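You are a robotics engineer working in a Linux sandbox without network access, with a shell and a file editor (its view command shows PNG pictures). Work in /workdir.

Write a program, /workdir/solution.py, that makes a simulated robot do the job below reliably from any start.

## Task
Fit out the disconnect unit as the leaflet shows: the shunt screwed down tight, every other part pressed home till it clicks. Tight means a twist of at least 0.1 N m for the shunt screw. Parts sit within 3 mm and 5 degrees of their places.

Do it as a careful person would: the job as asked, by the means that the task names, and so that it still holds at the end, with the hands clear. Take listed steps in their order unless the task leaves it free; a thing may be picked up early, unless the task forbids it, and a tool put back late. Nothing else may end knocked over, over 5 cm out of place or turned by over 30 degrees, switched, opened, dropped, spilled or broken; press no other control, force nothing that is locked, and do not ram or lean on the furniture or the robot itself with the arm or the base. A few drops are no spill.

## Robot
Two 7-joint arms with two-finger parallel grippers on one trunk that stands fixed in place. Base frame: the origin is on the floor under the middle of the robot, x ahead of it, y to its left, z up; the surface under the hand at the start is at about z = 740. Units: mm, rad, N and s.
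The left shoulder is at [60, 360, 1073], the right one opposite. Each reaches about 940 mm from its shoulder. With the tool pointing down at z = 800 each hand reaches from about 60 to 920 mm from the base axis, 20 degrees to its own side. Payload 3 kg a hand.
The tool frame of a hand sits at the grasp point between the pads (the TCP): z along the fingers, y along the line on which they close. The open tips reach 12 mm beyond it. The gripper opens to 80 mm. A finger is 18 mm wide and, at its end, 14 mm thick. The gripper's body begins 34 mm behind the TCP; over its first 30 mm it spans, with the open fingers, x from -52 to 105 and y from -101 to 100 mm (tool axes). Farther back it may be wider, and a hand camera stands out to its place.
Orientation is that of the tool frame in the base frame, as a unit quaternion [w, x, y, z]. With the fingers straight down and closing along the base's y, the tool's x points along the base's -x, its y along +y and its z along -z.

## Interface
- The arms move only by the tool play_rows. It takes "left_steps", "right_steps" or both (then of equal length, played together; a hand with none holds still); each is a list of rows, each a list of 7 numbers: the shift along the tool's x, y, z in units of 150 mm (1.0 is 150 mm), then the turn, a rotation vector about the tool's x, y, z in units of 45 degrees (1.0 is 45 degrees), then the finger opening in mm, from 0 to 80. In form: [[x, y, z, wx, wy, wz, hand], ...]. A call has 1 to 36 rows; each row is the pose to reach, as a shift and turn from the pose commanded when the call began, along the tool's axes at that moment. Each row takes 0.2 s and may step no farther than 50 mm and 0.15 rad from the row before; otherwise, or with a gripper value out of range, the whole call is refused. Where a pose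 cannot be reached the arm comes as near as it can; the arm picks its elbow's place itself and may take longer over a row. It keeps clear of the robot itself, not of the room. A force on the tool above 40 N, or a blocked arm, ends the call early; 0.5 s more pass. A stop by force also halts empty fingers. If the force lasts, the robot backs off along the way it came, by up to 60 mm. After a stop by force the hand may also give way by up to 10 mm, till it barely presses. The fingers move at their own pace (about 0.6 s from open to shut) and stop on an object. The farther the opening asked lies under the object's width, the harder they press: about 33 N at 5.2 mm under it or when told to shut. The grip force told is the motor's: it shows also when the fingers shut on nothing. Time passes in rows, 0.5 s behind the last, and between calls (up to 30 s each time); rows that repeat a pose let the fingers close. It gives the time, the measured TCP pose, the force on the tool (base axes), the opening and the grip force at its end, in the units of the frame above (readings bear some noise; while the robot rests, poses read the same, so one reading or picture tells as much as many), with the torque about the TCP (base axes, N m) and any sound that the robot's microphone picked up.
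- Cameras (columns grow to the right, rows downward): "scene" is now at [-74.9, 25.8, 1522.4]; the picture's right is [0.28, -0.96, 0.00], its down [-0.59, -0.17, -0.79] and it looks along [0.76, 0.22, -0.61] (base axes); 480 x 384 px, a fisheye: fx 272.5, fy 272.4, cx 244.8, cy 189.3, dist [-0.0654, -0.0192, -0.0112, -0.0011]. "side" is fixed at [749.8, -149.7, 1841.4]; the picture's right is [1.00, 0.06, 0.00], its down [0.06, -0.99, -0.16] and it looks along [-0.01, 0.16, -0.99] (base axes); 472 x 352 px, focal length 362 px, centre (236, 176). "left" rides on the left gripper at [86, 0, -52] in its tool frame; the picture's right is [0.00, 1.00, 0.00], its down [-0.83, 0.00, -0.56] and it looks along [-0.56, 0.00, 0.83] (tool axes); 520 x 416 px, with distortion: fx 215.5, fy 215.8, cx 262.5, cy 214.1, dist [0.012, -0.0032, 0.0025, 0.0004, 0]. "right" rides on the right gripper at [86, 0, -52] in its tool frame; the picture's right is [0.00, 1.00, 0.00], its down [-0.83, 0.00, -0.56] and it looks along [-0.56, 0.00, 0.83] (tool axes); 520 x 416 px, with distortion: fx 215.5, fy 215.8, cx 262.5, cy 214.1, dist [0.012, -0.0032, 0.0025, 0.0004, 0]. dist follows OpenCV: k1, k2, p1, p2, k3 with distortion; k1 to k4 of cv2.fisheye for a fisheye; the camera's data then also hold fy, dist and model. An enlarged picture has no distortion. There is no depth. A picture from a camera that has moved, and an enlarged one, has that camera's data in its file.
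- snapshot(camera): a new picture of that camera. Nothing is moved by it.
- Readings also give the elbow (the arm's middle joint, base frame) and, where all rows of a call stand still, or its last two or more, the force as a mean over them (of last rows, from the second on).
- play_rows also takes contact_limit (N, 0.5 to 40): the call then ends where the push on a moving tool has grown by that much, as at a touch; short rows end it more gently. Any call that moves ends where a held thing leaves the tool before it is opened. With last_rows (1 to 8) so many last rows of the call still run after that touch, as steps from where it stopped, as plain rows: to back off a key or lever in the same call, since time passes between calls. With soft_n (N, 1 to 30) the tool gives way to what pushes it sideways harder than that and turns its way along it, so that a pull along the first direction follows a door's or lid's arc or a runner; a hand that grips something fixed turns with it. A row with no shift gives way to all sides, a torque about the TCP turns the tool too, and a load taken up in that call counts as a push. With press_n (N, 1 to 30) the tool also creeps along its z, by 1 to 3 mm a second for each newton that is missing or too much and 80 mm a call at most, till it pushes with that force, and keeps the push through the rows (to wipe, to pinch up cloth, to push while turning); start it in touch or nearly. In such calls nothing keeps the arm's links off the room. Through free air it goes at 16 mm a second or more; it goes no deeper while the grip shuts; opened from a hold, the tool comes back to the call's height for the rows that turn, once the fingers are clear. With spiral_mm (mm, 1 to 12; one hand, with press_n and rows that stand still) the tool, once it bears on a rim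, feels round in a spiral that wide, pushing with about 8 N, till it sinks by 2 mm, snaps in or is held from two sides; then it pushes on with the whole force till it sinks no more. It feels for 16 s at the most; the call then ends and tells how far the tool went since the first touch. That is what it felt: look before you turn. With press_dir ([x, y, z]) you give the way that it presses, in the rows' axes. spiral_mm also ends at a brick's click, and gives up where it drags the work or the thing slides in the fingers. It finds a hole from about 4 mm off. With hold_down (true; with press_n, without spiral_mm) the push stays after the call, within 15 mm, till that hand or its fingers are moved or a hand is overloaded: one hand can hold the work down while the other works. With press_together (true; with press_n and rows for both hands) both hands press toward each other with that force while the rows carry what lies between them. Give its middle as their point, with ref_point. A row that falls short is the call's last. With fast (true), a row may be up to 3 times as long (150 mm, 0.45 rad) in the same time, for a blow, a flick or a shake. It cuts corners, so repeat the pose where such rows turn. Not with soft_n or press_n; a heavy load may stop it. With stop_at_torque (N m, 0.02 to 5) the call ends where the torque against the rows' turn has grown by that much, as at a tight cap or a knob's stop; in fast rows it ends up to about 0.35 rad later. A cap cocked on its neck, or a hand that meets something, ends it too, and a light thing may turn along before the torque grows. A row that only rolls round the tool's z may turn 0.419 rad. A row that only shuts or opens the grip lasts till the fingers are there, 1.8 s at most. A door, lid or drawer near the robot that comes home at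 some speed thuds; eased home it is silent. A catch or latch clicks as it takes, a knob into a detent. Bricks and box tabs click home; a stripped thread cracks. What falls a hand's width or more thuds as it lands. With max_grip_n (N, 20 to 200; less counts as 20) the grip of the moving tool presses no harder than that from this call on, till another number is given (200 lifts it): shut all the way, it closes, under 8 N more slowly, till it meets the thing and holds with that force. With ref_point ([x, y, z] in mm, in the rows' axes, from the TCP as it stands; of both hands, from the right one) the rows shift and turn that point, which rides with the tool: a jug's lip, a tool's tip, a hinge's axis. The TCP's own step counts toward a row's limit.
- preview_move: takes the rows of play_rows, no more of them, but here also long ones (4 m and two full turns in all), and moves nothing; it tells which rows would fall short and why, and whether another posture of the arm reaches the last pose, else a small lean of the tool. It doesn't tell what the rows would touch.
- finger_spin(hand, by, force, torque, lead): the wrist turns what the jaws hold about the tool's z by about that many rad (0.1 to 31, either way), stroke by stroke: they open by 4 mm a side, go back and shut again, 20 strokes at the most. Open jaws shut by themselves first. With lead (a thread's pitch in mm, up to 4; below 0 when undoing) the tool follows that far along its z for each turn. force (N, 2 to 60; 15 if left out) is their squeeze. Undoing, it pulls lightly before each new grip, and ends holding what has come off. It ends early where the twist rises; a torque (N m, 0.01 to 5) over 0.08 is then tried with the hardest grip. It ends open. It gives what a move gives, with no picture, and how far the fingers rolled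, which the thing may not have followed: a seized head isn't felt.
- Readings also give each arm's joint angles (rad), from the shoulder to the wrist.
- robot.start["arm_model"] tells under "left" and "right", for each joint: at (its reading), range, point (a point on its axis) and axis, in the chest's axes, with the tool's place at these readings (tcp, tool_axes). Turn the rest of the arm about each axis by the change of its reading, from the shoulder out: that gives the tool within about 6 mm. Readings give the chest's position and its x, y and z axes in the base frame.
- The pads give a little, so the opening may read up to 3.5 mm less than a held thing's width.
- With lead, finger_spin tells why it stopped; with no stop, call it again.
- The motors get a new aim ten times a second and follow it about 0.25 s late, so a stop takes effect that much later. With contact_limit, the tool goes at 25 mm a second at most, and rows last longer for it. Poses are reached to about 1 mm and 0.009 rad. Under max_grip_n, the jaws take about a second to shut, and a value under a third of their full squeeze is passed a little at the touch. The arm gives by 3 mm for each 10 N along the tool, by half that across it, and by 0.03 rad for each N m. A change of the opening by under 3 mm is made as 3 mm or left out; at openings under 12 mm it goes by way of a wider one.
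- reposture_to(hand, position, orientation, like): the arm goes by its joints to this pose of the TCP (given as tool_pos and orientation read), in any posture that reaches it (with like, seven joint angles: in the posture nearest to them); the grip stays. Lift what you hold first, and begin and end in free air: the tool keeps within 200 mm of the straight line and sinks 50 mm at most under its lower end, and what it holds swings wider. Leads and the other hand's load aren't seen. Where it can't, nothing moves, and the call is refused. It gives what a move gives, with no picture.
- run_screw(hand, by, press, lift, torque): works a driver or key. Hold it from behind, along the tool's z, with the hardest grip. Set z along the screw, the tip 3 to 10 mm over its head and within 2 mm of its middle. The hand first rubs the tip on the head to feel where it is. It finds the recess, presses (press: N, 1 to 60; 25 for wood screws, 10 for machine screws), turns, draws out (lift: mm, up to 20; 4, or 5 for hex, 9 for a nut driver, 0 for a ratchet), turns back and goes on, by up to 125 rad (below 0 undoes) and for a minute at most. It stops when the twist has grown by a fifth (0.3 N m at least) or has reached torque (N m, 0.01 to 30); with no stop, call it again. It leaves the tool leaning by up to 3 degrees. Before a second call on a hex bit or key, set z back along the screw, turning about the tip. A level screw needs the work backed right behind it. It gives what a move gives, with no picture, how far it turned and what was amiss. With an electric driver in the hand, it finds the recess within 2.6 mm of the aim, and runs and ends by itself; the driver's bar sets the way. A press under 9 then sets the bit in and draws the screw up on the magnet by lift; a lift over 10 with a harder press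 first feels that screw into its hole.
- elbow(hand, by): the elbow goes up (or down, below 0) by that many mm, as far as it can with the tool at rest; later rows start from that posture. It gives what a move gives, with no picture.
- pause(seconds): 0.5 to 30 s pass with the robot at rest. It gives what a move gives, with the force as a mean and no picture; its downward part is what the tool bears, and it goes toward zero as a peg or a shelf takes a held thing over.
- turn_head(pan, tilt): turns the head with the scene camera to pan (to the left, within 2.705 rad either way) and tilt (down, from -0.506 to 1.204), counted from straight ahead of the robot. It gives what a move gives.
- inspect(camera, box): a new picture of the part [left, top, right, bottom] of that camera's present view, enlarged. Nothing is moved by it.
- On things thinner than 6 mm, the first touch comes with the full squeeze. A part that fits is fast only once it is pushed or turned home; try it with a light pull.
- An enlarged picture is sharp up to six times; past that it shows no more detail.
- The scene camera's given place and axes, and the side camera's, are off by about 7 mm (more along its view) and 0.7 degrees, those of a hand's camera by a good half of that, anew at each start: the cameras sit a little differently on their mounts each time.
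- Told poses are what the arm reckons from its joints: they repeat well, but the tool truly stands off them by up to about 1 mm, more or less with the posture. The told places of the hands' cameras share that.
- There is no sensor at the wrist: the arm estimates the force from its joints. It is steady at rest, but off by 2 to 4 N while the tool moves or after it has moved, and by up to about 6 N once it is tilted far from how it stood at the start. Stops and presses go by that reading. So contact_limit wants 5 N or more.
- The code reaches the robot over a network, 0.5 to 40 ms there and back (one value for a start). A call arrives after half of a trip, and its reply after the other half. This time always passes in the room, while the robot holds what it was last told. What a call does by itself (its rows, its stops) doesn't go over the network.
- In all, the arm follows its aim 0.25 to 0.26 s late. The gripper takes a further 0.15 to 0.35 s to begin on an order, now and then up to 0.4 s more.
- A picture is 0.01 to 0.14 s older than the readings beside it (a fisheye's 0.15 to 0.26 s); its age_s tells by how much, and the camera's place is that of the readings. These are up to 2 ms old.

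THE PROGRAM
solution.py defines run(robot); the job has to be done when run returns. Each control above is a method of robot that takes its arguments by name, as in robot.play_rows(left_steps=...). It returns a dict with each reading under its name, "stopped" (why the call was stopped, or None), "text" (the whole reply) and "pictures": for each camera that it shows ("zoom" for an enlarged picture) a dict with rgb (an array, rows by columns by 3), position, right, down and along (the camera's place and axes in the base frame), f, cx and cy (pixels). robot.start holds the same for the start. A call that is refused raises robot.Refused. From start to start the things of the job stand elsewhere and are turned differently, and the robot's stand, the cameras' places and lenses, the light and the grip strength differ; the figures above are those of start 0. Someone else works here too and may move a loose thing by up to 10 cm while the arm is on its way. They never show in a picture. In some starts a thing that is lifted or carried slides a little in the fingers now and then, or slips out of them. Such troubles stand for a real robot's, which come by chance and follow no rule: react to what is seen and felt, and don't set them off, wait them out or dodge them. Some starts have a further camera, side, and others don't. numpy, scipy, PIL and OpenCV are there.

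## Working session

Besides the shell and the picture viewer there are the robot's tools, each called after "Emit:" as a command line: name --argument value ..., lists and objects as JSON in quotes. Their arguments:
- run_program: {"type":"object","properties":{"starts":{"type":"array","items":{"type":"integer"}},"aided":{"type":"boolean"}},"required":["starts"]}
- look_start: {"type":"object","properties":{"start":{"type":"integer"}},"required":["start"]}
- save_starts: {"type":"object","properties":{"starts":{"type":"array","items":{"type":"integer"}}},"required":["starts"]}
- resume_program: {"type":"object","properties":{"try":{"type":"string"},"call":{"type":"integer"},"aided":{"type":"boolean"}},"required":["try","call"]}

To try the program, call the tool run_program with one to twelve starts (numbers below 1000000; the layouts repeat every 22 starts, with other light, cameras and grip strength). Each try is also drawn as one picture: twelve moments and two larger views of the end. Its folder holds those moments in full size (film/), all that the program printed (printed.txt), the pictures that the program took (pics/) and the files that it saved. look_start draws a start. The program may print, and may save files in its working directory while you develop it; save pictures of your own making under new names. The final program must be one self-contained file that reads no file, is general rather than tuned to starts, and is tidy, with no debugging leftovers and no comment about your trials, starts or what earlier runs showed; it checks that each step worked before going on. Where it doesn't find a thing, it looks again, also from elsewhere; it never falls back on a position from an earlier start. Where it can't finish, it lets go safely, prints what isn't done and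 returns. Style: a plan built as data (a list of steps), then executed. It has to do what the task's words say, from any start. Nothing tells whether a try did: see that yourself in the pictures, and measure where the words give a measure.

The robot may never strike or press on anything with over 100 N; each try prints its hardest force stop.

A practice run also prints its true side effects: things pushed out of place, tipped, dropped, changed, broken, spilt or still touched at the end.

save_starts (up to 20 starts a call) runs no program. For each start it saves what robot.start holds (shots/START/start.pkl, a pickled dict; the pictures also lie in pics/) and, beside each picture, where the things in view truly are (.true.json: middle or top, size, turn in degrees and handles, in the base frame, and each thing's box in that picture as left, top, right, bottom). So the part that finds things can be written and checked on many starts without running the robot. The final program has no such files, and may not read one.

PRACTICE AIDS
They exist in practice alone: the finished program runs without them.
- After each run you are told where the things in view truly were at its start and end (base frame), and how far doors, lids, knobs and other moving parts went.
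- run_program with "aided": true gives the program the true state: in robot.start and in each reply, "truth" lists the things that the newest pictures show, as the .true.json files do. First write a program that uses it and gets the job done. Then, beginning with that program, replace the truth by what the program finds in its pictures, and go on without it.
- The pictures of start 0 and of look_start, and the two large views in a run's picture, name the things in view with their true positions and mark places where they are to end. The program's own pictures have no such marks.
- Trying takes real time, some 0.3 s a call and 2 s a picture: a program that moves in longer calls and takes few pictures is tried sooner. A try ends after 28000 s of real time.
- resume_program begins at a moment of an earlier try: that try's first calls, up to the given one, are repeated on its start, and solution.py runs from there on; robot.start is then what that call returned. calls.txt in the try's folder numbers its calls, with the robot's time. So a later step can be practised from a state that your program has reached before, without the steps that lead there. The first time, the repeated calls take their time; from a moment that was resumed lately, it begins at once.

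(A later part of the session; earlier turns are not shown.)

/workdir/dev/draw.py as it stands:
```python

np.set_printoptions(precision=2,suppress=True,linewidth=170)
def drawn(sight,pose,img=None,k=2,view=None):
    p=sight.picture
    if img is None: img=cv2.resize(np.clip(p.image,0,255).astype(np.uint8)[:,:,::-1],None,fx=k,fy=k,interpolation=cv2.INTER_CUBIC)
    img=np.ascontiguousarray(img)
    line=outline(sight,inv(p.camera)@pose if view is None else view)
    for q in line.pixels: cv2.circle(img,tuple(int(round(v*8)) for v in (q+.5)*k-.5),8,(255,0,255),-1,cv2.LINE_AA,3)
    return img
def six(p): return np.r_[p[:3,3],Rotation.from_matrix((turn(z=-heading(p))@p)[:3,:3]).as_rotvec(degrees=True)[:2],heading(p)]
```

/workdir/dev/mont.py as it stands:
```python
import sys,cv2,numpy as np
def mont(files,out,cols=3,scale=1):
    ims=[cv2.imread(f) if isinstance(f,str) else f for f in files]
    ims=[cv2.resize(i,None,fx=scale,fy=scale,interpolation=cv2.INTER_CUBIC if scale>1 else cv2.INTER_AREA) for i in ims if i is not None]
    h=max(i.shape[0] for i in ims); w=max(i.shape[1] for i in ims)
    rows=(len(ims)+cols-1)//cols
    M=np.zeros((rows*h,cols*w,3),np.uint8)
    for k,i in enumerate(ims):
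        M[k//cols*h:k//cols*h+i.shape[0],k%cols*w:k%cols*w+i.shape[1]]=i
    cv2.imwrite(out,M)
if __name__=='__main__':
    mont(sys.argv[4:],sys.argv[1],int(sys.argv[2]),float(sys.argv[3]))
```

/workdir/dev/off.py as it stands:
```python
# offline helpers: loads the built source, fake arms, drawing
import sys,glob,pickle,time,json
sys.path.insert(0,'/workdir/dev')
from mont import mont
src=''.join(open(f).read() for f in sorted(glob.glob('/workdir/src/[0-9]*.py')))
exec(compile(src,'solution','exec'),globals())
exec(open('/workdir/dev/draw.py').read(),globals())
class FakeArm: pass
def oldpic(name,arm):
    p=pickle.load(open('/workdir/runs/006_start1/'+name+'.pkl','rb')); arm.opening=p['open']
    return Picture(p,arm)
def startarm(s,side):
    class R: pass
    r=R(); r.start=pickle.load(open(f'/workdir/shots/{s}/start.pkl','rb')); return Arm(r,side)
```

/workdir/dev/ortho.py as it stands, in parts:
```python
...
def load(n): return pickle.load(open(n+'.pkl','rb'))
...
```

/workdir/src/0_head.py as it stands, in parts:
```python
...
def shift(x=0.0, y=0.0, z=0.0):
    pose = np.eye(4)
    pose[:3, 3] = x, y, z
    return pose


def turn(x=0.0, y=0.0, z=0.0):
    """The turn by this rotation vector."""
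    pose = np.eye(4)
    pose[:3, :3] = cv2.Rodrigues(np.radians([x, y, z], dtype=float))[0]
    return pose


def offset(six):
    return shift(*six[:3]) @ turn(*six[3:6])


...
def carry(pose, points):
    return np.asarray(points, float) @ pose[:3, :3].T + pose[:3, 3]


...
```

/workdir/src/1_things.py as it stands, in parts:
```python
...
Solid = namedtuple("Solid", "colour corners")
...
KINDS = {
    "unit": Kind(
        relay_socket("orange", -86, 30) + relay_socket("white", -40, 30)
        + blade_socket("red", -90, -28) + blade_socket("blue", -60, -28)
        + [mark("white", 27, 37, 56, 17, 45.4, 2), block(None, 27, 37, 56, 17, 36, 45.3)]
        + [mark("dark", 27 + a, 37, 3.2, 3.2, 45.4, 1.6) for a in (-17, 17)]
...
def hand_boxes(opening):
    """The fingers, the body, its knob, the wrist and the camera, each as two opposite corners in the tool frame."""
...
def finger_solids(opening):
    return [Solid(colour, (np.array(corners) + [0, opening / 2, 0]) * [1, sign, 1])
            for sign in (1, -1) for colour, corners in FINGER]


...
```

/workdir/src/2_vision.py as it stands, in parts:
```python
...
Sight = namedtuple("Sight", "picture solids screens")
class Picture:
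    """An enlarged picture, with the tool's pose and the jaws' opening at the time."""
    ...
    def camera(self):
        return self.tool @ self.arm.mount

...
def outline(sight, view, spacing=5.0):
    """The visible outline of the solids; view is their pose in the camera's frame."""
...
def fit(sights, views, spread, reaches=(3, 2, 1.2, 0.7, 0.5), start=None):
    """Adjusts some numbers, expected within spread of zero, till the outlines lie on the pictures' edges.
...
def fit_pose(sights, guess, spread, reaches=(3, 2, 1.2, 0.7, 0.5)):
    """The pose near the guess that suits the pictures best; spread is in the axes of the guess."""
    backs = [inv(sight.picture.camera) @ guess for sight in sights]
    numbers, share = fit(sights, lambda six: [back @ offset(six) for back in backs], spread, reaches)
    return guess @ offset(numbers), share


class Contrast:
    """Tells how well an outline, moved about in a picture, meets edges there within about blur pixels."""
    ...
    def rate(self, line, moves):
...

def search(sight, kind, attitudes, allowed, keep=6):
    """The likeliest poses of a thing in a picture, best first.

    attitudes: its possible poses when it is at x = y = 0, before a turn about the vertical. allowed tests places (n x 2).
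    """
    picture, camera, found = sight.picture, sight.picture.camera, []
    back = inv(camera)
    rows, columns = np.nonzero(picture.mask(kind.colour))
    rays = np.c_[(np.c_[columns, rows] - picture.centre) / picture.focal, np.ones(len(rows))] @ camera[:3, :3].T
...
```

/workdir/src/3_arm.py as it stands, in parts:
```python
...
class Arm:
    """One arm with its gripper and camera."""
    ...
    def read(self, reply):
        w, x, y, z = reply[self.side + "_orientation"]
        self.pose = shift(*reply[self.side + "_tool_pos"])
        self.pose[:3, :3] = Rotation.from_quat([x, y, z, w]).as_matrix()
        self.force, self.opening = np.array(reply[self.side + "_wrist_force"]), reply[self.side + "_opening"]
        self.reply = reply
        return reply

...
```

Emit:
run_program --starts '[3,4,5,6,7]' --aided true

```text
start 3: the program ran to its end; ended at 58 s after 43 calls; force stops 0; side effects: none; picture: runs/010_start3/film.png
truly, at the start (base frame, mm): copper shunt middle [902.0, -275.0, 750.0], turned -111.0 degrees; shunt screw middle [748.0, -362.0, 762.0], turned -92.0 degrees; shunt screw middle [747.0, -392.0, 762.0], turned -92.0 degrees; cartridge fuse middle [751.0, -300.0, 771.0], turned -92.0 degrees; precharge resistor middle [693.0, 200.0, 761.0], turned -65.0 degrees; precharge relay middle [616.0, 369.0, 765.0], turned -65.0 degrees; heater relay middle [637.0, 324.0, 765.0], turned -65.0 degrees; large blade fuse middle [657.0, 280.0, 763.0], turned -65.0 degrees; large blade fuse middle [671.0, 249.0, 763.0], turned -65.0 degrees; clear cover middle [888.0, 248.0, 776.0], turned -88.0 degrees; service plug middle [745.0, -438.0, 771.0], turned -92.0 degrees; relay holder middle [657.0, 280.0, 749.0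], turned -65.0 degrees; fuse holder middle [748.0, -362.0, 755.0], turned -92.0 degrees; electric cross screwdriver middle [859.0, -423.0, 899.0], turned -54.0 degrees
truly, at the end (base frame, mm): copper shunt middle [902.0, -275.0, 750.0], turned -111.0 degrees; shunt screw middle [748.0, -362.0, 762.0], turned -92.0 degrees; cartridge fuse middle [751.0, -300.0, 771.0], turned -92.0 degrees; precharge resistor middle [693.0, 200.0, 761.0], turned -65.0 degrees; precharge relay middle [616.0, 369.0, 765.0], turned -65.0 degrees; heater relay middle [637.0, 324.0, 765.0], turned -65.0 degrees; large blade fuse middle [657.0, 280.0, 763.0], turned -65.0 degrees; large blade fuse middle [671.0, 249.0, 763.0], turned -65.0 degrees; clear cover middle [888.0, 248.0, 776.0], turned -88.0 degrees; service plug middle [745.0, -438.0, 771.0], turned -92.0 degrees; relay holder middle [657.0, 280.0, 749.0], turned -65.0 degrees; electric cross screwdriver middle [859.0, -423.0, 899.0], turned -54.0 degrees
truly, parts that move: electric cross screwdriver shaft turns from 0 (shut) to 360 (open) degrees: -0 at the start, -0 to -0 on the way, -0 at the end; way bar (green end pushed in: it drives in; red: o slides from -5 (shut) to 5 (open) mm: 5 at the start, 5 to 5 on the way, 5 at the end

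start 4: the program ran to its end; ended at 59 s after 43 calls; force stops 0; side effects: none; picture: runs/010_start4/film.png
truly, at the start (base frame, mm): copper shunt middle [887.0, -227.0, 750.0], turned -101.0 degrees; shunt screw middle [767.0, -332.0, 762.0], turned -86.0 degrees; shunt screw middle [769.0, -362.0, 762.0], turned -86.0 degrees; cartridge fuse middle [763.0, -270.0, 771.0], turned -86.0 degrees; precharge resistor middle [688.0, 152.0, 761.0], turned -94.0 degrees; precharge relay middle [701.0, 337.0, 765.0], turned -94.0 degrees; heater relay middle [698.0, 287.0, 765.0], turned -94.0 degrees; large blade fuse middle [694.0, 240.0, 763.0], turned -94.0 degrees; large blade fuse middle [692.0, 206.0, 763.0], turned -94.0 degrees; clear cover middle [851.0, 300.0, 776.0], turned -88.0 degrees; service plug middle [772.0, -408.0, 771.0], turned -86.0 degrees; fuse holder middle [767.0, -332.0, 755.0], turned -86.0 degrees; electric cross screwdriver middle [912.0, -335.0, 899.0], turned -91.0 degrees; relay holder middle [694.0, 240.0, 749.0], turned -94.0 degrees; way bar (green end pushed in: it drives in; red: o middle [907.0, -335.0, 848.0], slid to 5.0 (shut -5.0, open 5.0); electric cross screwdriver shaft middle [912.0, -335.0, 795.0], turned to -0.0 degrees (shut 0.0, open 360.0)
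truly, at the end (base frame, mm): copper shunt middle [887.0, -227.0, 750.0], turned -101.0 degrees; shunt screw middle [767.0, -332.0, 762.0], turned -86.0 degrees; shunt screw middle [769.0, -362.0, 762.0], turned -86.0 degrees; cartridge fuse middle [763.0, -270.0, 771.0], turned -86.0 degrees; precharge resistor middle [688.0, 152.0, 761.0], turned -94.0 degrees; precharge relay middle [701.0, 337.0, 765.0], turned -94.0 degrees; heater relay middle [698.0, 287.0, 765.0], turned -94.0 degrees; large blade fuse middle [694.0, 240.0, 763.0], turned -94.0 degrees; large blade fuse middle [692.0, 206.0, 763.0], turned -94.0 degrees; clear cover middle [851.0, 300.0, 776.0], turned -88.0 degrees; service plug middle [772.0, -408.0, 771.0], turned -86.0 degrees
truly, parts that move: way bar (green end pushed in: it drives in; red: o slides from -5 (shut) to 5 (open) mm: 5 at the start, 5 to 5 on the way, 5 at the end; electric cross screwdriver shaft turns from 0 (shut) to 360 (open) degrees: -0 at the start, -0 to -0 on the way, -0 at the end

start 5: the program ran to its end; ended at 59 s after 43 calls; force stops 0; side effects: none; picture: runs/010_start5/film.png
truly, at the start (base frame, mm): copper shunt middle [808.0, -282.0, 750.0], turned -95.0 degrees; shunt screw middle [676.0, -355.0, 762.0], turned -99.0 degrees; shunt screw middle [671.0, -385.0, 762.0], turned -99.0 degrees; cartridge fuse middle [687.0, -294.0, 771.0], turned -99.0 degrees; precharge resistor middle [637.0, 184.0, 761.0], turned -93.0 degrees; precharge relay middle [646.0, 370.0, 765.0], turned -93.0 degrees; heater relay middle [644.0, 320.0, 765.0], turned -93.0 degrees; large blade fuse middle [641.0, 272.0, 763.0], turned -93.0 degrees; large blade fuse middle [640.0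, 238.0, 763.0], turned -93.0 degrees; clear cover middle [794.0, 302.0, 776.0], turned -77.0 degrees; service plug middle [664.0, -430.0, 771.0], turned -99.0 degrees; fuse holder middle [676.0, -355.0, 755.0], turned -99.0 degrees; relay holder middle [641.0, 272.0, 749.0], turned -93.0 degrees; electric cross screwdriver middle [957.0, -360.0, 899.0], turned -91.0 degrees; way bar (green end pushed in: it drives in; red: o middle [952.0, -360.0, 848.0], slid to 5.0 (shut -5.0, open 5.0); electric cross screwdriver shaft middle [958.0, -360.0, 795.0], turned to -0.0 degrees (shut 0.0, open 360.0)
truly, at the end (base frame, mm): copper shunt middle [808.0, -282.0, 750.0], turned -95.0 degrees; cartridge fuse middle [687.0, -294.0, 771.0], turned -99.0 degrees; precharge resistor middle [637.0, 184.0, 761.0], turned -93.0 degrees; precharge relay middle [646.0, 370.0, 765.0], turned -93.0 degrees; heater relay middle [644.0, 320.0, 765.0], turned -93.0 degrees; large blade fuse middle [641.0, 272.0, 763.0], turned -93.0 degrees; large blade fuse middle [640.0, 238.0, 763.0], turned -93.0 degrees; clear cover middle [794.0, 302.0, 776.0], turned -77.0 degrees; service plug middle [664.0, -430.0, 771.0], turned -99.0 degrees; fuse holder middle [676.0, -355.0, 755.0], turned -99.0 degrees; relay holder middle [641.0, 272.0, 749.0], turned -93.0 degrees
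truly, parts that move: way bar (green end pushed in: it drives in; red: o slides from -5 (shut) to 5 (open) mm: 5 at the start, 5 to 5 on the way, 5 at the end; electric cross screwdriver shaft turns from 0 (shut) to 360 (open) degrees: -0 at the start, -0 to -0 on the way, -0 at the end

start 6: the program ran to its end; ended at 61 s after 43 calls; force stops 0; side effects: none; picture: runs/010_start6/film.png
truly, at the start (base frame, mm): copper shunt middle [850.0, -256.0, 750.0], turned -92.0 degrees; shunt screw middle [682.0, -349.0, 762.0], turned -95.0 degrees; shunt screw middle [680.0, -379.0, 762.0], turned -95.0 degrees; cartridge fuse middle [688.0, -288.0, 771.0], turned -95.0 degrees; precharge resistor middle [607.0, 78.0, 761.0], turned -122.0 degrees; precharge relay middle [706.0, 235.0, 765.0], turned -122.0 degrees; heater relay middle [680.0, 193.0, 765.0], turned -122.0 degrees; large blade fuse middle [654.0, 152.0, 763.0], turned -122.0 degrees; large blade fuse middle [636.0, 123.0, 763.0], turned -122.0 degrees; clear cover middle [849.0, 289.0, 776.0], turned -81.0 degrees; service plug middle [676.0, -425.0, 771.0], turned -95.0 degrees; fuse holder middle [682.0, -349.0, 755.0], turned -95.0 degrees; relay holder middle [654.0, 152.0, 749.0], turned -122.0 degrees; electric cross screwdriver middle [935.0, -354.0, 899.0], turned -94.0 degrees; way bar (green end pushed in: it drives in; red: o middle [930.0, -354.0, 848.0], slid to 5.0 (shut -5.0, open 5.0); electric cross screwdriver shaft middle [935.0, -354.0, 795.0], turned to -0.0 degrees (shut 0.0, open 360.0)
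truly, at the end (base frame, mm): copper shunt middle [850.0, -256.0, 750.0], turned -92.0 degrees; cartridge fuse middle [688.0, -288.0, 771.0], turned -95.0 degrees; precharge resistor middle [607.0, 78.0, 761.0], turned -122.0 degrees; precharge relay middle [706.0, 235.0, 765.0], turned -122.0 degrees; heater relay middle [680.0, 193.0, 765.0], turned -122.0 degrees; large blade fuse middle [654.0, 152.0, 763.0], turned -122.0 degrees; large blade fuse middle [636.0, 123.0, 763.0], turned -122.0 degrees; clear cover middle [849.0, 289.0, 776.0], turned -81.0 degrees; service plug middle [676.0, -425.0, 771.0], turned -95.0 degrees; fuse holder middle [682.0, -349.0, 755.0], turned -95.0 degrees
truly, parts that move: way bar (green end pushed in: it drives in; red: o slides from -5 (shut) to 5 (open) mm: 5 at the start, 5 to 5 on the way, 5 at the end; electric cross screwdriver shaft turns from 0 (shut) to 360 (open) degrees: -0 at the start, -0 to -0 on the way, -0 at the end

start 7: the program ran to its end; ended at 59 s after 43 calls; force stops 0; side effects: none; picture: runs/010_start7/film.png
truly, at the start (base frame, mm): copper shunt middle [899.0, -178.0, 750.0], turned -75.0 degrees; shunt screw middle [658.0, -235.0, 762.0], turned -64.0 degrees; shunt screw middle [671.0, -262.0, 762.0], turned -64.0 degrees; cartridge fuse middle [631.0, -179.0, 771.0], turned -64.0 degrees; precharge resistor middle [716.0, 184.0, 761.0], turned -86.0 degrees; precharge relay middle [702.0, 370.0, 765.0], turned -86.0 degrees; heater relay middle [706.0, 320.0, 765.0], turned -86.0 degrees; large blade fuse middle [710.0, 272.0, 763.0], turned -86.0 degrees; large blade fuse middle [712.0, 238.0, 763.0], turned -86.0 degrees; clear cover middle [843.0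, 243.0, 776.0], turned -80.0 degrees; service plug middle [691.0, -303.0, 771.0], turned -64.0 degrees; relay holder middle [710.0, 272.0, 749.0], turned -86.0 degrees; fuse holder middle [658.0, -235.0, 755.0], turned -64.0 degrees; electric cross screwdriver middle [873.0, -377.0, 899.0], turned -97.0 degrees; way bar (green end pushed in: it drives in; red: o middle [868.0, -377.0, 848.0], slid to 5.0 (shut -5.0, open 5.0)
truly, at the end (base frame, mm): copper shunt middle [899.0, -178.0, 750.0], turned -75.0 degrees; shunt screw middle [658.0, -235.0, 762.0], turned -64.0 degrees; shunt screw middle [671.0, -262.0, 762.0], turned -64.0 degrees; cartridge fuse middle [631.0, -179.0, 771.0], turned -64.0 degrees; precharge resistor middle [716.0, 184.0, 761.0], turned -86.0 degrees; precharge relay middle [702.0, 370.0, 765.0], turned -86.0 degrees; heater relay middle [706.0, 320.0, 765.0], turned -86.0 degrees; large blade fuse middle [710.0, 272.0, 763.0], turned -86.0 degrees; large blade fuse middle [712.0, 238.0, 763.0], turned -86.0 degrees; clear cover middle [843.0, 243.0, 776.0], turned -80.0 degrees; service plug middle [691.0, -303.0, 771.0], turned -64.0 degrees; fuse holder middle [658.0, -235.0, 755.0], turned -64.0 degrees
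truly, parts that move: way bar (green end pushed in: it drives in; red: o slides from -5 (shut) to 5 (open) mm: 5 at the start, 5 to 5 on the way, 5 at the end; electric cross screwdriver shaft turns from 0 (shut) to 360 (open) degrees: -0 at the start, -0 to -0 on the way, -0 at the end
```

```bash
cd /workdir; ls runs; cat >> dev/off.py <<'EOF'
def gathered(s):
    d=pickle.load(open(glob.glob(f'/workdir/runs/0[01][09]_start{s}/data.pkl')[0],'rb'))
    class R: pass
    r=R(); r.start=d['start']; arms={x:Arm(r,x) for x in ('right','left')}; pics={}
    for n,p in d.items():
        if n!='start':
            a=arms['right' if n.startswith('right') else 'left']; a.opening=p['open']; pics[n]=Picture(p,a); pics[n].raw=p['rgb'][:,:,::-1]
    return arms,pics,d['start']
EOF
cd dev; python3 -c "
from off import *
a,p,s=gathered(2)
mont([p[n].raw for n in ['rightwide','rightq0','rightq3','rightg40','leftwide','leftu0','leftu1','leftu2']],'../view/m1.png',4,0.8)"
```

```text
003_start1
004_start1
005_start1
006_start1
007_start1
008_start2
008_start3
008_start4
008_start5
008_start6
008_start7
009_start2
010_start3
010_start4
010_start5
010_start6
010_start7
```

View /workdir/view/m1.png

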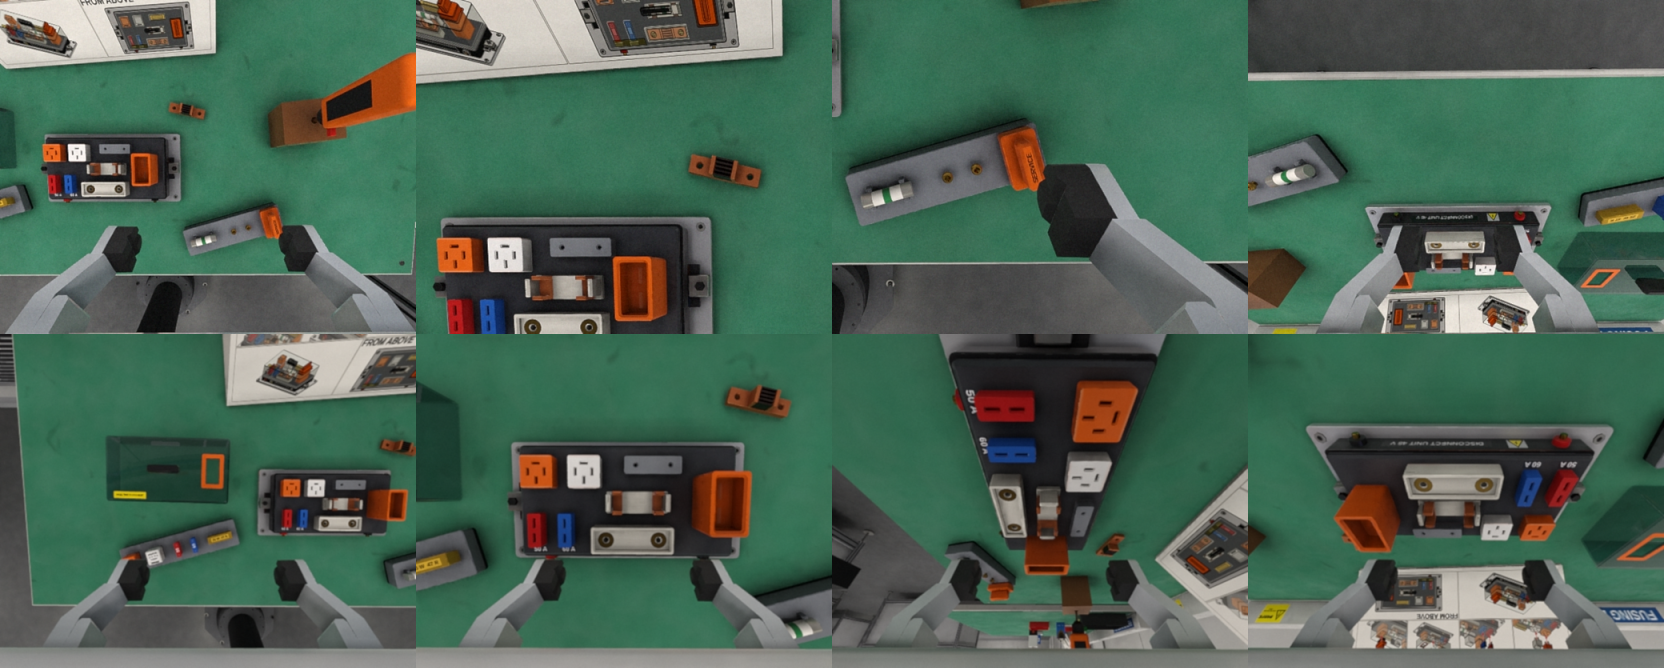

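```bash
cd /workdir/dev; cat > o3.py <<'EOF'
from off import *
import os
K=KINDS['unit']
def scr(p): return [(p.tool,hand_boxes(p.opening)[:-1])]
def calib(arm,pics,guess):
    sights=[Sight(p,K.solids,scr(p)) for p in pics]
    arm.mount=arm.told_mount
    def views(n):
        m=arm.told_mount@offset(n[:6]); u=guess@offset(n[6:])
        return [inv(p.tool@m)@u for p in pics]
    n,share=fit(sights,views,[3,3,3,.6,.6,.6,8,8,1,.1,.1,3],(6,4,3,2,1.2,.7,.5))
    arm.mount=arm.told_mount@offset(n[:6])
    return n,share,guess@offset(n[6:])
res={}
ims=[]
for s in range(2,8):
    arms,P,st=gathered(s)
    p=P['rightwide']; t=time.time()
    c=search(Sight(p,K.solids,scr(p)),K,[shift(z=740)],lambda s:np.ones(len(s),bool),keep=1)
    g,sh=fit_pose([Sight(p,K.solids,scr(p))],c[0],[5,5,.1,.01,.01,5],(5,3,2,1)); print(s,'search',round(time.time()-t,1),six(g),sh)
    for side,a in arms.items():
        n,share,u=calib(a,[P[side+'u%d'%i] for i in range(3)],g)
        print('  ',side,n[:6],six(u),round(share,2))
        res[s,side]=a.mount
        if s<6:
            p=P[side+'g40']; ims.append(drawn(Sight(p,finger_solids(p.opening),[]),p.tool)[380:700,280:780])
pickle.dump(res,open('mounts2.pkl','wb'))
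mont(ims,'../view/m1.png',3,1)
EOF
python3 o3.py
```

```text
2 search 6.2 [770.18 -45.92 740.02  -0.     0.   -89.72] 0.8912280701754386
   right [ 0.2   2.38  1.9   0.09 -0.03  0.19] [768.61 -48.65 740.68   0.02   0.   -89.84] 0.97
   left [-1.01 -0.42 -9.6  -0.05 -0.09 -0.29] [768.56 -47.69 742.3    0.01   0.02 -89.9 ] 0.96
3 search 7.4 [765.5  -54.1  739.99  -0.    -0.   -90.13] 0.9190140845070423
   right [-3.82 -3.15 -2.35  0.41  0.1  -0.07] [770.44 -49.21 740.38   0.02   0.02 -90.03] 0.96
   left [ 2.99 -1.13 -1.29 -0.04 -0.28 -0.07] [769.95 -49.28 739.66  -0.01  -0.02 -89.87] 0.97
4 search 5.0 [768.82 -47.71 739.99  -0.    -0.   -90.32] 0.9330985915492958
   right [-0.93 -0.12 -1.88  0.35  0.19 -0.3 ] [769.81 -47.05 740.24   0.02   0.03 -89.92] 0.98
   left [ 3.86  0.1   1.35  0.3  -0.32 -0.22] [769.09 -47.7  741.46   0.01  -0.03 -90.07] 0.88
5 search 5.6 [773.23 -53.61 739.98   0.    -0.   -90.22] 0.823943661971831
   right [-1.13 -0.65 -3.77 -0.6  -0.2  -0.16] [769.97 -48.82 740.45   0.02   0.02 -90.12] 0.99
   left [ 2.73 -2.92  1.11  0.17  0.2  -0.54] [769.25 -48.99 739.36  -0.     0.03 -90.11] 0.98
6 search 10.1 [768.49 -51.65 740.     0.    -0.   -90.01] 0.8732394366197183
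   right [-3.84 -1.31  0.42 -0.25 -0.09 -0.13] [768.93 -47.18 740.56   0.01   0.02 -89.78] 0.97
   left [-1.49 -1.01  7.42  0.16  0.35 -0.33] [768.79 -47.83 739.4   -0.     0.03 -90.14] 0.97
7 search 7.2 [770.12 -55.93 739.99   0.    -0.   -89.68] 0.9397163120567376
   right [ 0.59 -0.87  0.07 -0.31 -0.18 -0.01] [769.76 -54.87 740.61   0.01  -0.02 -89.74] 0.5
   left [-3.   -2.57 -4.5  -0.14 -0.39  0.06] [769.76 -46.91 738.83   0.     0.01 -89.83] 0.95
```

View /workdir/view/m1.png

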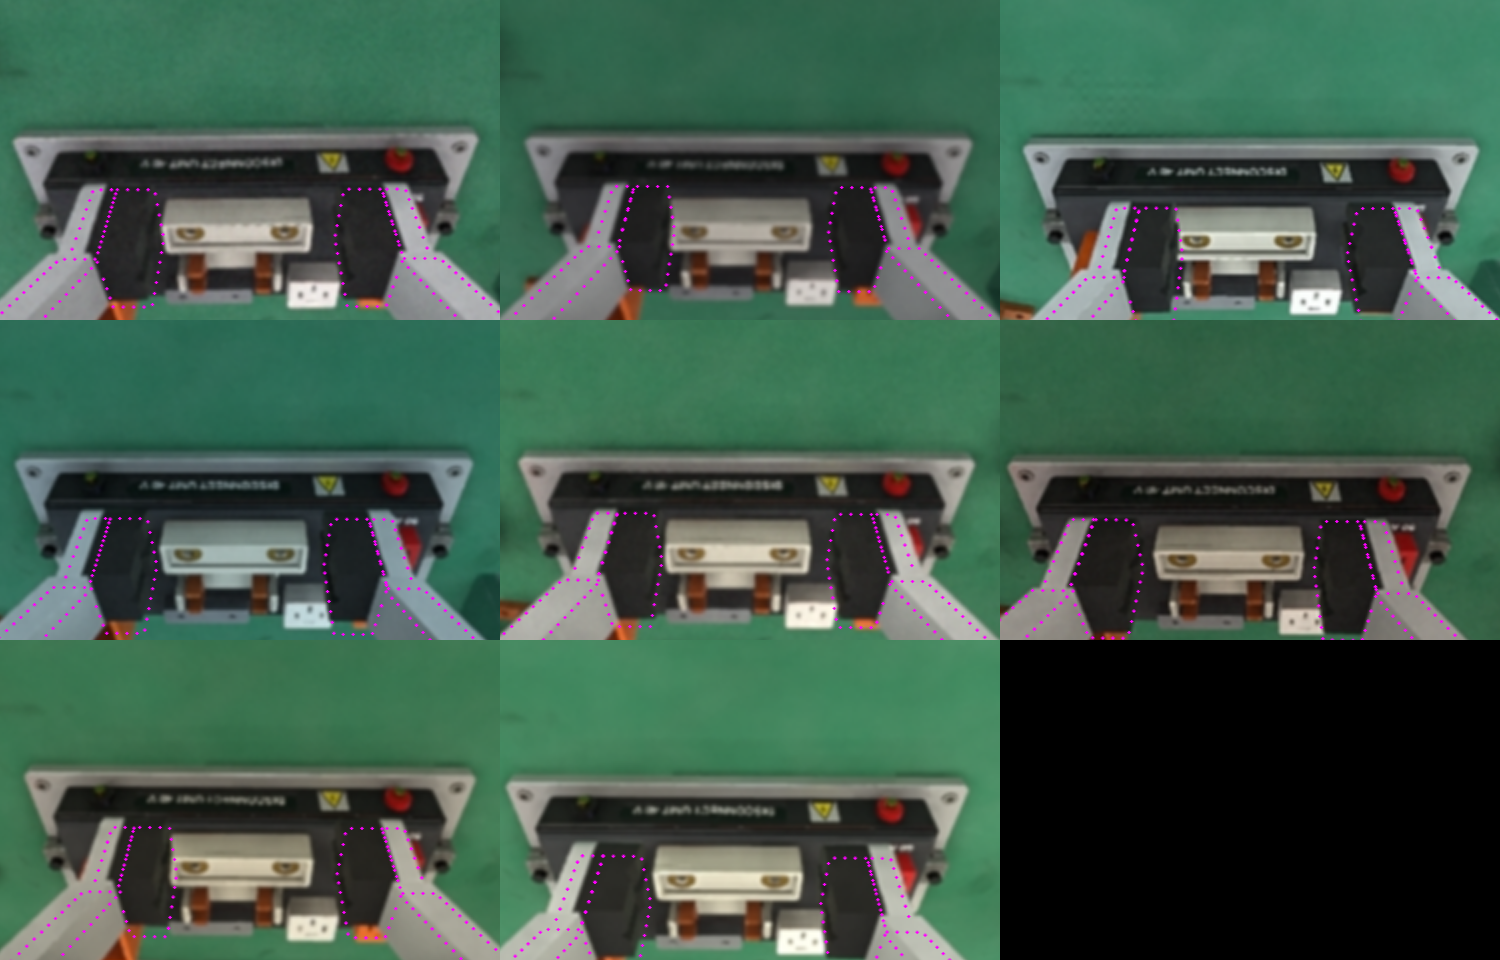

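```bash
cd /workdir; python3 - <<'EOF'
import re
p='src/2_vision.py'; s=open(p).read()
s=s.replace('''def search(sight, kind,''','''def align(sight, guess, radius):
    """The guess, shifted across the line of sight by up to radius (mm) to where its outline meets most edges."""
    picture = sight.picture
    view = inv(picture.camera) @ guess
    line = outline(sight, view, 3)
    if len(line.points) < 8:
        return guess
    scale = picture.focal / np.median(carry(view, line.points)[:, 2])
    grid = np.mgrid[-12:13, -12:13].reshape(2, -1).T * radius / 12
    rates = Contrast(picture, max(1.0, scale * radius / 10)).rate(line, grid * scale)
    best = grid[(rates * (1 - 0.15 * (norm(grid, axis=1) / radius) ** 2)).argmax()]
    return shift(*picture.camera[:3, :2] @ best) @ guess


def search(sight, kind,''')
open(p,'w').write(s)
EOF
cd dev; cat > o3.py <<'EOF'
from off import *
from scipy.optimize import least_squares
K=KINDS['unit']
def scr(p): return [(p.tool,hand_boxes(p.opening)[:-1])]
def calib(arm,pics,guess):
    sights=[Sight(p,K.solids,scr(p)) for p in pics]
    arm.mount=arm.told_mount
    spread=np.array([4,4,6,.6,.6,.6,8,8,1,.1,.1,3])
    def views(n):
        m=arm.told_mount@offset(n[:6]); u=guess@offset(n[6:])
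        return [inv(p.tool@m)@u for p in pics]
    seen=[fit_pose([s],align(s,guess,24),[15,15,15,1,1,2],(5,4,3,2,1.2,.7)) for s in sights]
    probes=np.array([[-80,-30,47],[-80,30,47],[80,0,60]])
    start=least_squares(lambda n:np.r_[np.ravel([carry(v,probes)-carry(inv(p.camera)@u,probes) for v,p,(u,_) in zip(views(n),pics,seen)]),n/spread],np.zeros(12)).x
    n,share=fit(sights,views,spread,(2,1.2,.7,.5),start)
    arm.mount=arm.told_mount@offset(n[:6])
    return n,share,guess@offset(n[6:]),[round(s,2) for _,s in seen]
res={}
for s in range(2,8):
    arms,P,st=gathered(s)
    for side,a in arms.items():
        g=shift(765,-53,740)@turn(z=-91)
        n,share,u,sh=calib(a,[P[side+'u%d'%i] for i in range(3)],g)
        print(s,side,n[:6],six(u),round(share,2),sh)
        res[s,side]=a.mount
pickle.dump(res,open('mounts2.pkl','wb'))
EOF
python3 o3.py
cat > o4.py <<'EOF'
from off import *
M=pickle.load(open('mounts2.pkl','rb'))
base=[("dark",[[8.9,1.0,8.3],[8.9,8,8.3],[8.9,8,-7],[-8.9,8,-7],[-8.9,1.0,-7],[-8.9,1.0,8.3],[8.9,1.0,-7]]),
      ("white",[[8.9,8,8.3],[8.9,13,8.3],[8.9,13,-7],[8.9,8,-7]])]
sights=[];meta=[];cams=[]
for s in range(2,8):
    arms,P,st=gathered(s)
    for side,a in arms.items():
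        a.mount=M[s,side]; cams.append((s,side,a,P))
        for n in ('u0','u1','u2','g70','g40','g12'):
            p=P[side+n]
            for sg in (1,-1):
                for j,(c,k) in enumerate(base):
                    sights.append(Sight(p,[Solid(c,np.array(k,float))],[])); meta.append((len(cams)-1,p,sg,j))
def A(n,j):
    a=np.eye(4); q=n[j*7:j*7+7]
    a[:3,:3]+=np.diag(q[3:6])/10; a[:3,3]=q[:3]; a[1,2]=q[6]/10
    return a
def views(n):
    AA=[A(n,j) for j in range(2)]
    B=[inv(a.mount@offset(n[14+6*i:20+6*i])) for i,(_,_,a,_) in enumerate(cams)]
    return [B[i]@np.diag([1,sg,1,1.])@shift(y=p.opening/2)@AA[j] for i,p,sg,j in meta]
n,share=fit(sights,views,np.r_[[1,1,1,1,2,1,1]*2,[.3,.3,.3,.04,.04,.08]*len(cams)],(1.5,1.2,.8,.5,.4))
print(share)
for j in range(2): print(carry(A(n,j),base[j][1]))
print(n[14:].reshape(-1,6))
V=views(n); ims=[]
for i in (0,3,7):
  for nm in ('u2','g40'):
    p=cams[i][3][cams[i][1]+nm]; img=None
    for sgt,v,m in zip(sights,V,meta):
        if m[1] is p: img=drawn(sgt,None,img,3,v)
    ims.append(img[780:1100,250:900])
mont(ims,'../view/m1.png',2,1)
EOF
time python3 o4.py
```

```text
2 right [ 0.22  2.39  1.92  0.09 -0.04  0.22] [768.62 -48.64 740.67   0.02   0.   -89.87] 0.97 [np.float64(0.97), np.float64(0.96), np.float64(0.98)]
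2 left [-1.01 -0.31 -9.71 -0.03 -0.1  -0.26] [768.53 -47.68 742.39   0.01   0.02 -89.94] 0.96 [np.float64(0.95), np.float64(0.97), np.float64(0.99)]
3 right [-3.87 -3.18 -2.36  0.4   0.12 -0.09] [770.43 -49.21 740.39   0.02   0.02 -90.  ] 0.96 [np.float64(0.97), np.float64(0.98), np.float64(0.95)]
3 left [ 3.04 -1.12 -1.3  -0.04 -0.3  -0.04] [769.95 -49.27 739.68  -0.01  -0.02 -89.91] 0.97 [np.float64(0.98), np.float64(0.95), np.float64(0.97)]
4 right [-0.92 -0.11 -1.88  0.35  0.18 -0.3 ] [769.81 -47.05 740.25   0.02   0.03 -89.92] 0.98 [np.float64(0.98), np.float64(0.99), np.float64(0.99)]
4 left [ 3.95  0.09  1.36  0.3  -0.35 -0.19] [769.1  -47.7  741.46   0.01  -0.02 -90.11] 0.88 [np.float64(0.98), np.float64(0.97), np.float64(0.97)]
5 right [-1.15 -0.65 -3.78 -0.6  -0.19 -0.17] [769.97 -48.82 740.46   0.01   0.02 -90.11] 0.99 [np.float64(0.98), np.float64(0.99), np.float64(0.98)]
5 left [ 2.79 -2.95  1.12  0.16  0.18 -0.52] [769.26 -48.99 739.35  -0.     0.03 -90.13] 0.98 [np.float64(0.99), np.float64(0.97), np.float64(1.0)]
6 right [-3.9  -1.34  0.43 -0.26 -0.07 -0.14] [768.94 -47.19 740.55   0.01   0.02 -89.76] 0.97 [np.float64(0.95), np.float64(0.99), np.float64(0.99)]
6 left [-1.49 -1.05  7.46  0.15  0.35 -0.33] [768.8  -47.84 739.36  -0.     0.04 -90.14] 0.97 [np.float64(0.96), np.float64(0.98), np.float64(0.97)]
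7 right [-6.67 -0.9   0.42 -0.23 -0.36  0.16] [769.99 -47.03 740.3    0.03   0.03 -89.92] 0.97 [np.float64(0.96), np.float64(1.0), np.float64(0.98)]
7 left [-3.04 -2.54 -4.54 -0.14 -0.38  0.06] [769.75 -46.91 738.88   0.     0.01 -89.84] 0.95 [np.float64(0.94), np.float64(0.96), np.float64(0.99)]
0.7687909344964026
[[10.3   0.2   8.74]
 [10.3   8.66  8.74]
 [10.3   8.63 -5.14]
 [-8.65  8.63 -5.14]
 [-8.65  0.16 -5.14]
 [-8.65  0.2   8.74]
 [10.3   0.16 -5.14]]
[[ 9.13  9.24  9.84]
 [ 9.13 14.27  9.84]
 [ 9.13 14.46 -5.76]
 [ 9.13  9.43 -5.76]]
[[ 0.75  0.14  1.25  0.01  0.03  0.  ]
 [ 0.45 -0.14  1.62  0.03  0.02 -0.01]
 [ 0.84 -0.25 -0.4   0.    0.03 -0.06]
 [ 0.7   0.12 -0.7  -0.01  0.03  0.  ]
 [-0.63 -0.7  -0.61  0.01 -0.02  0.05]
 [-0.2  -1.04 -0.42  0.02 -0.    0.08]
 [ 1.16  0.5  -0.21 -0.02  0.04 -0.06]
 [ 0.59  1.04 -0.13 -0.03  0.02 -0.05]
 [-0.12  0.11 -0.17 -0.01 -0.01  0.02]
 [-0.53  0.33  0.02 -0.01 -0.01  0.03]
 [-0.53  0.2  -0.38 -0.01 -0.01  0.07]
 [-0.96 -0.1  -0.02  0.   -0.03  0.07]]
real	0m3.797s
user	0m4.108s
sys	0m0.444s
```

View /workdir/view/m1.png

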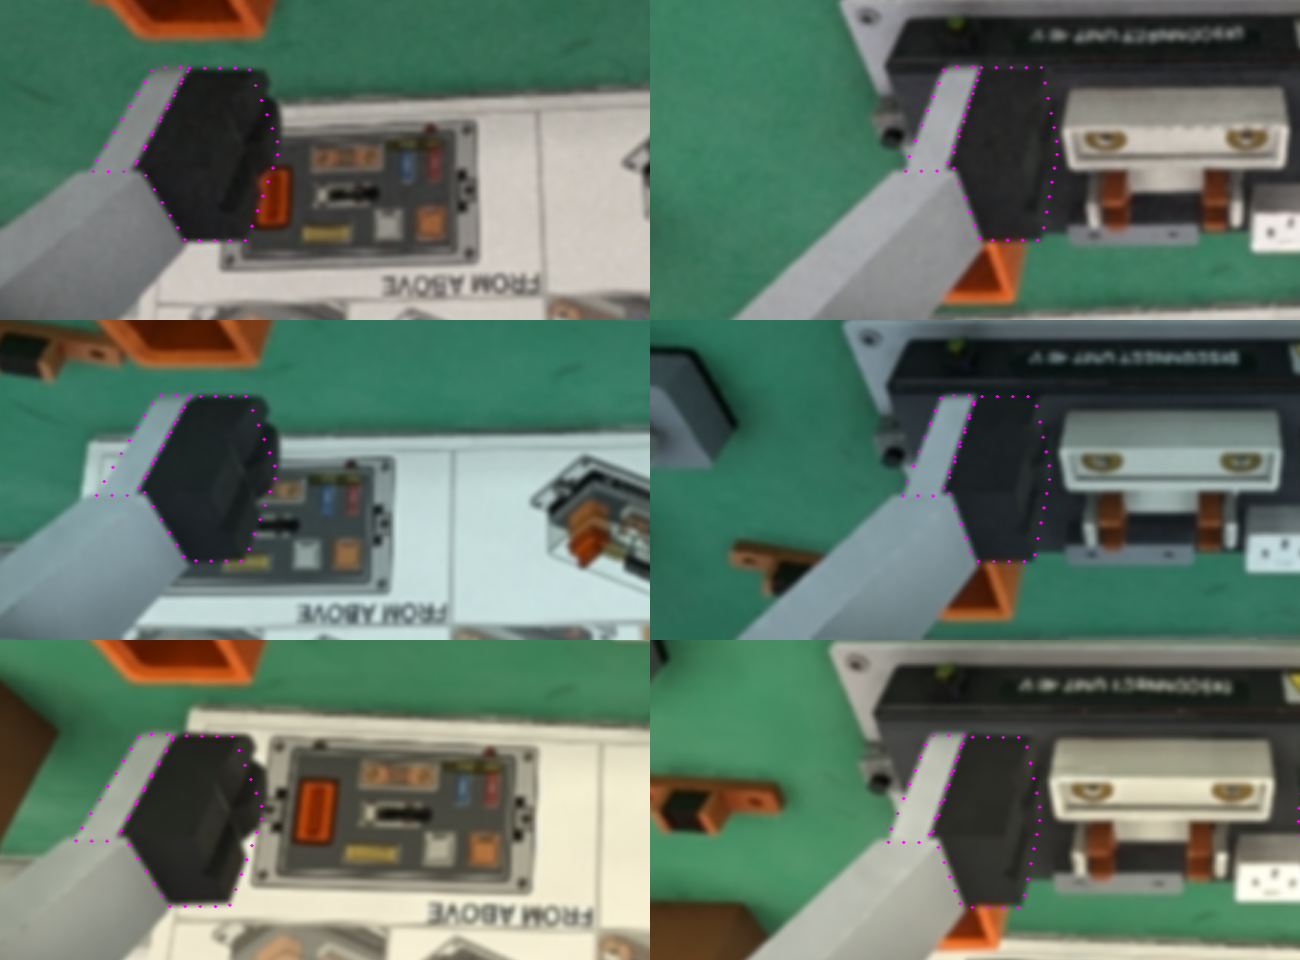

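```bash
cd /workdir/dev; sed -i 's/8\.9/9.0/g; s/np.r_\[\[1,1,1,1,2,1,1\]\*2/np.r_[[1e-4,1,1,1e-4,2,1,1e-4]*2/' o4.py; python3 o4.py | head -12; cd ..; python3 dev/mont.py view/m1.png 3 1 runs/006_start1/f0b.png runs/006_start1/f1b.png runs/006_start1/f2b.png runs/006_start1/u0c.png runs/006_start1/u2c.png runs/006_start1/c1b.png
```

```text
0.7368901856313403
[[ 9.    0.27  9.6 ]
 [ 9.    9.31  9.6 ]
 [ 9.    9.31 -4.99]
 [-9.    9.31 -4.99]
 [-9.    0.27 -4.99]
 [-9.    0.27  9.6 ]
 [ 9.    0.27 -4.99]]
[[ 9.    9.35  9.76]
 [ 9.   14.38  9.76]
 [ 9.   14.38 -5.85]
 [ 9.    9.35 -5.85]]
```

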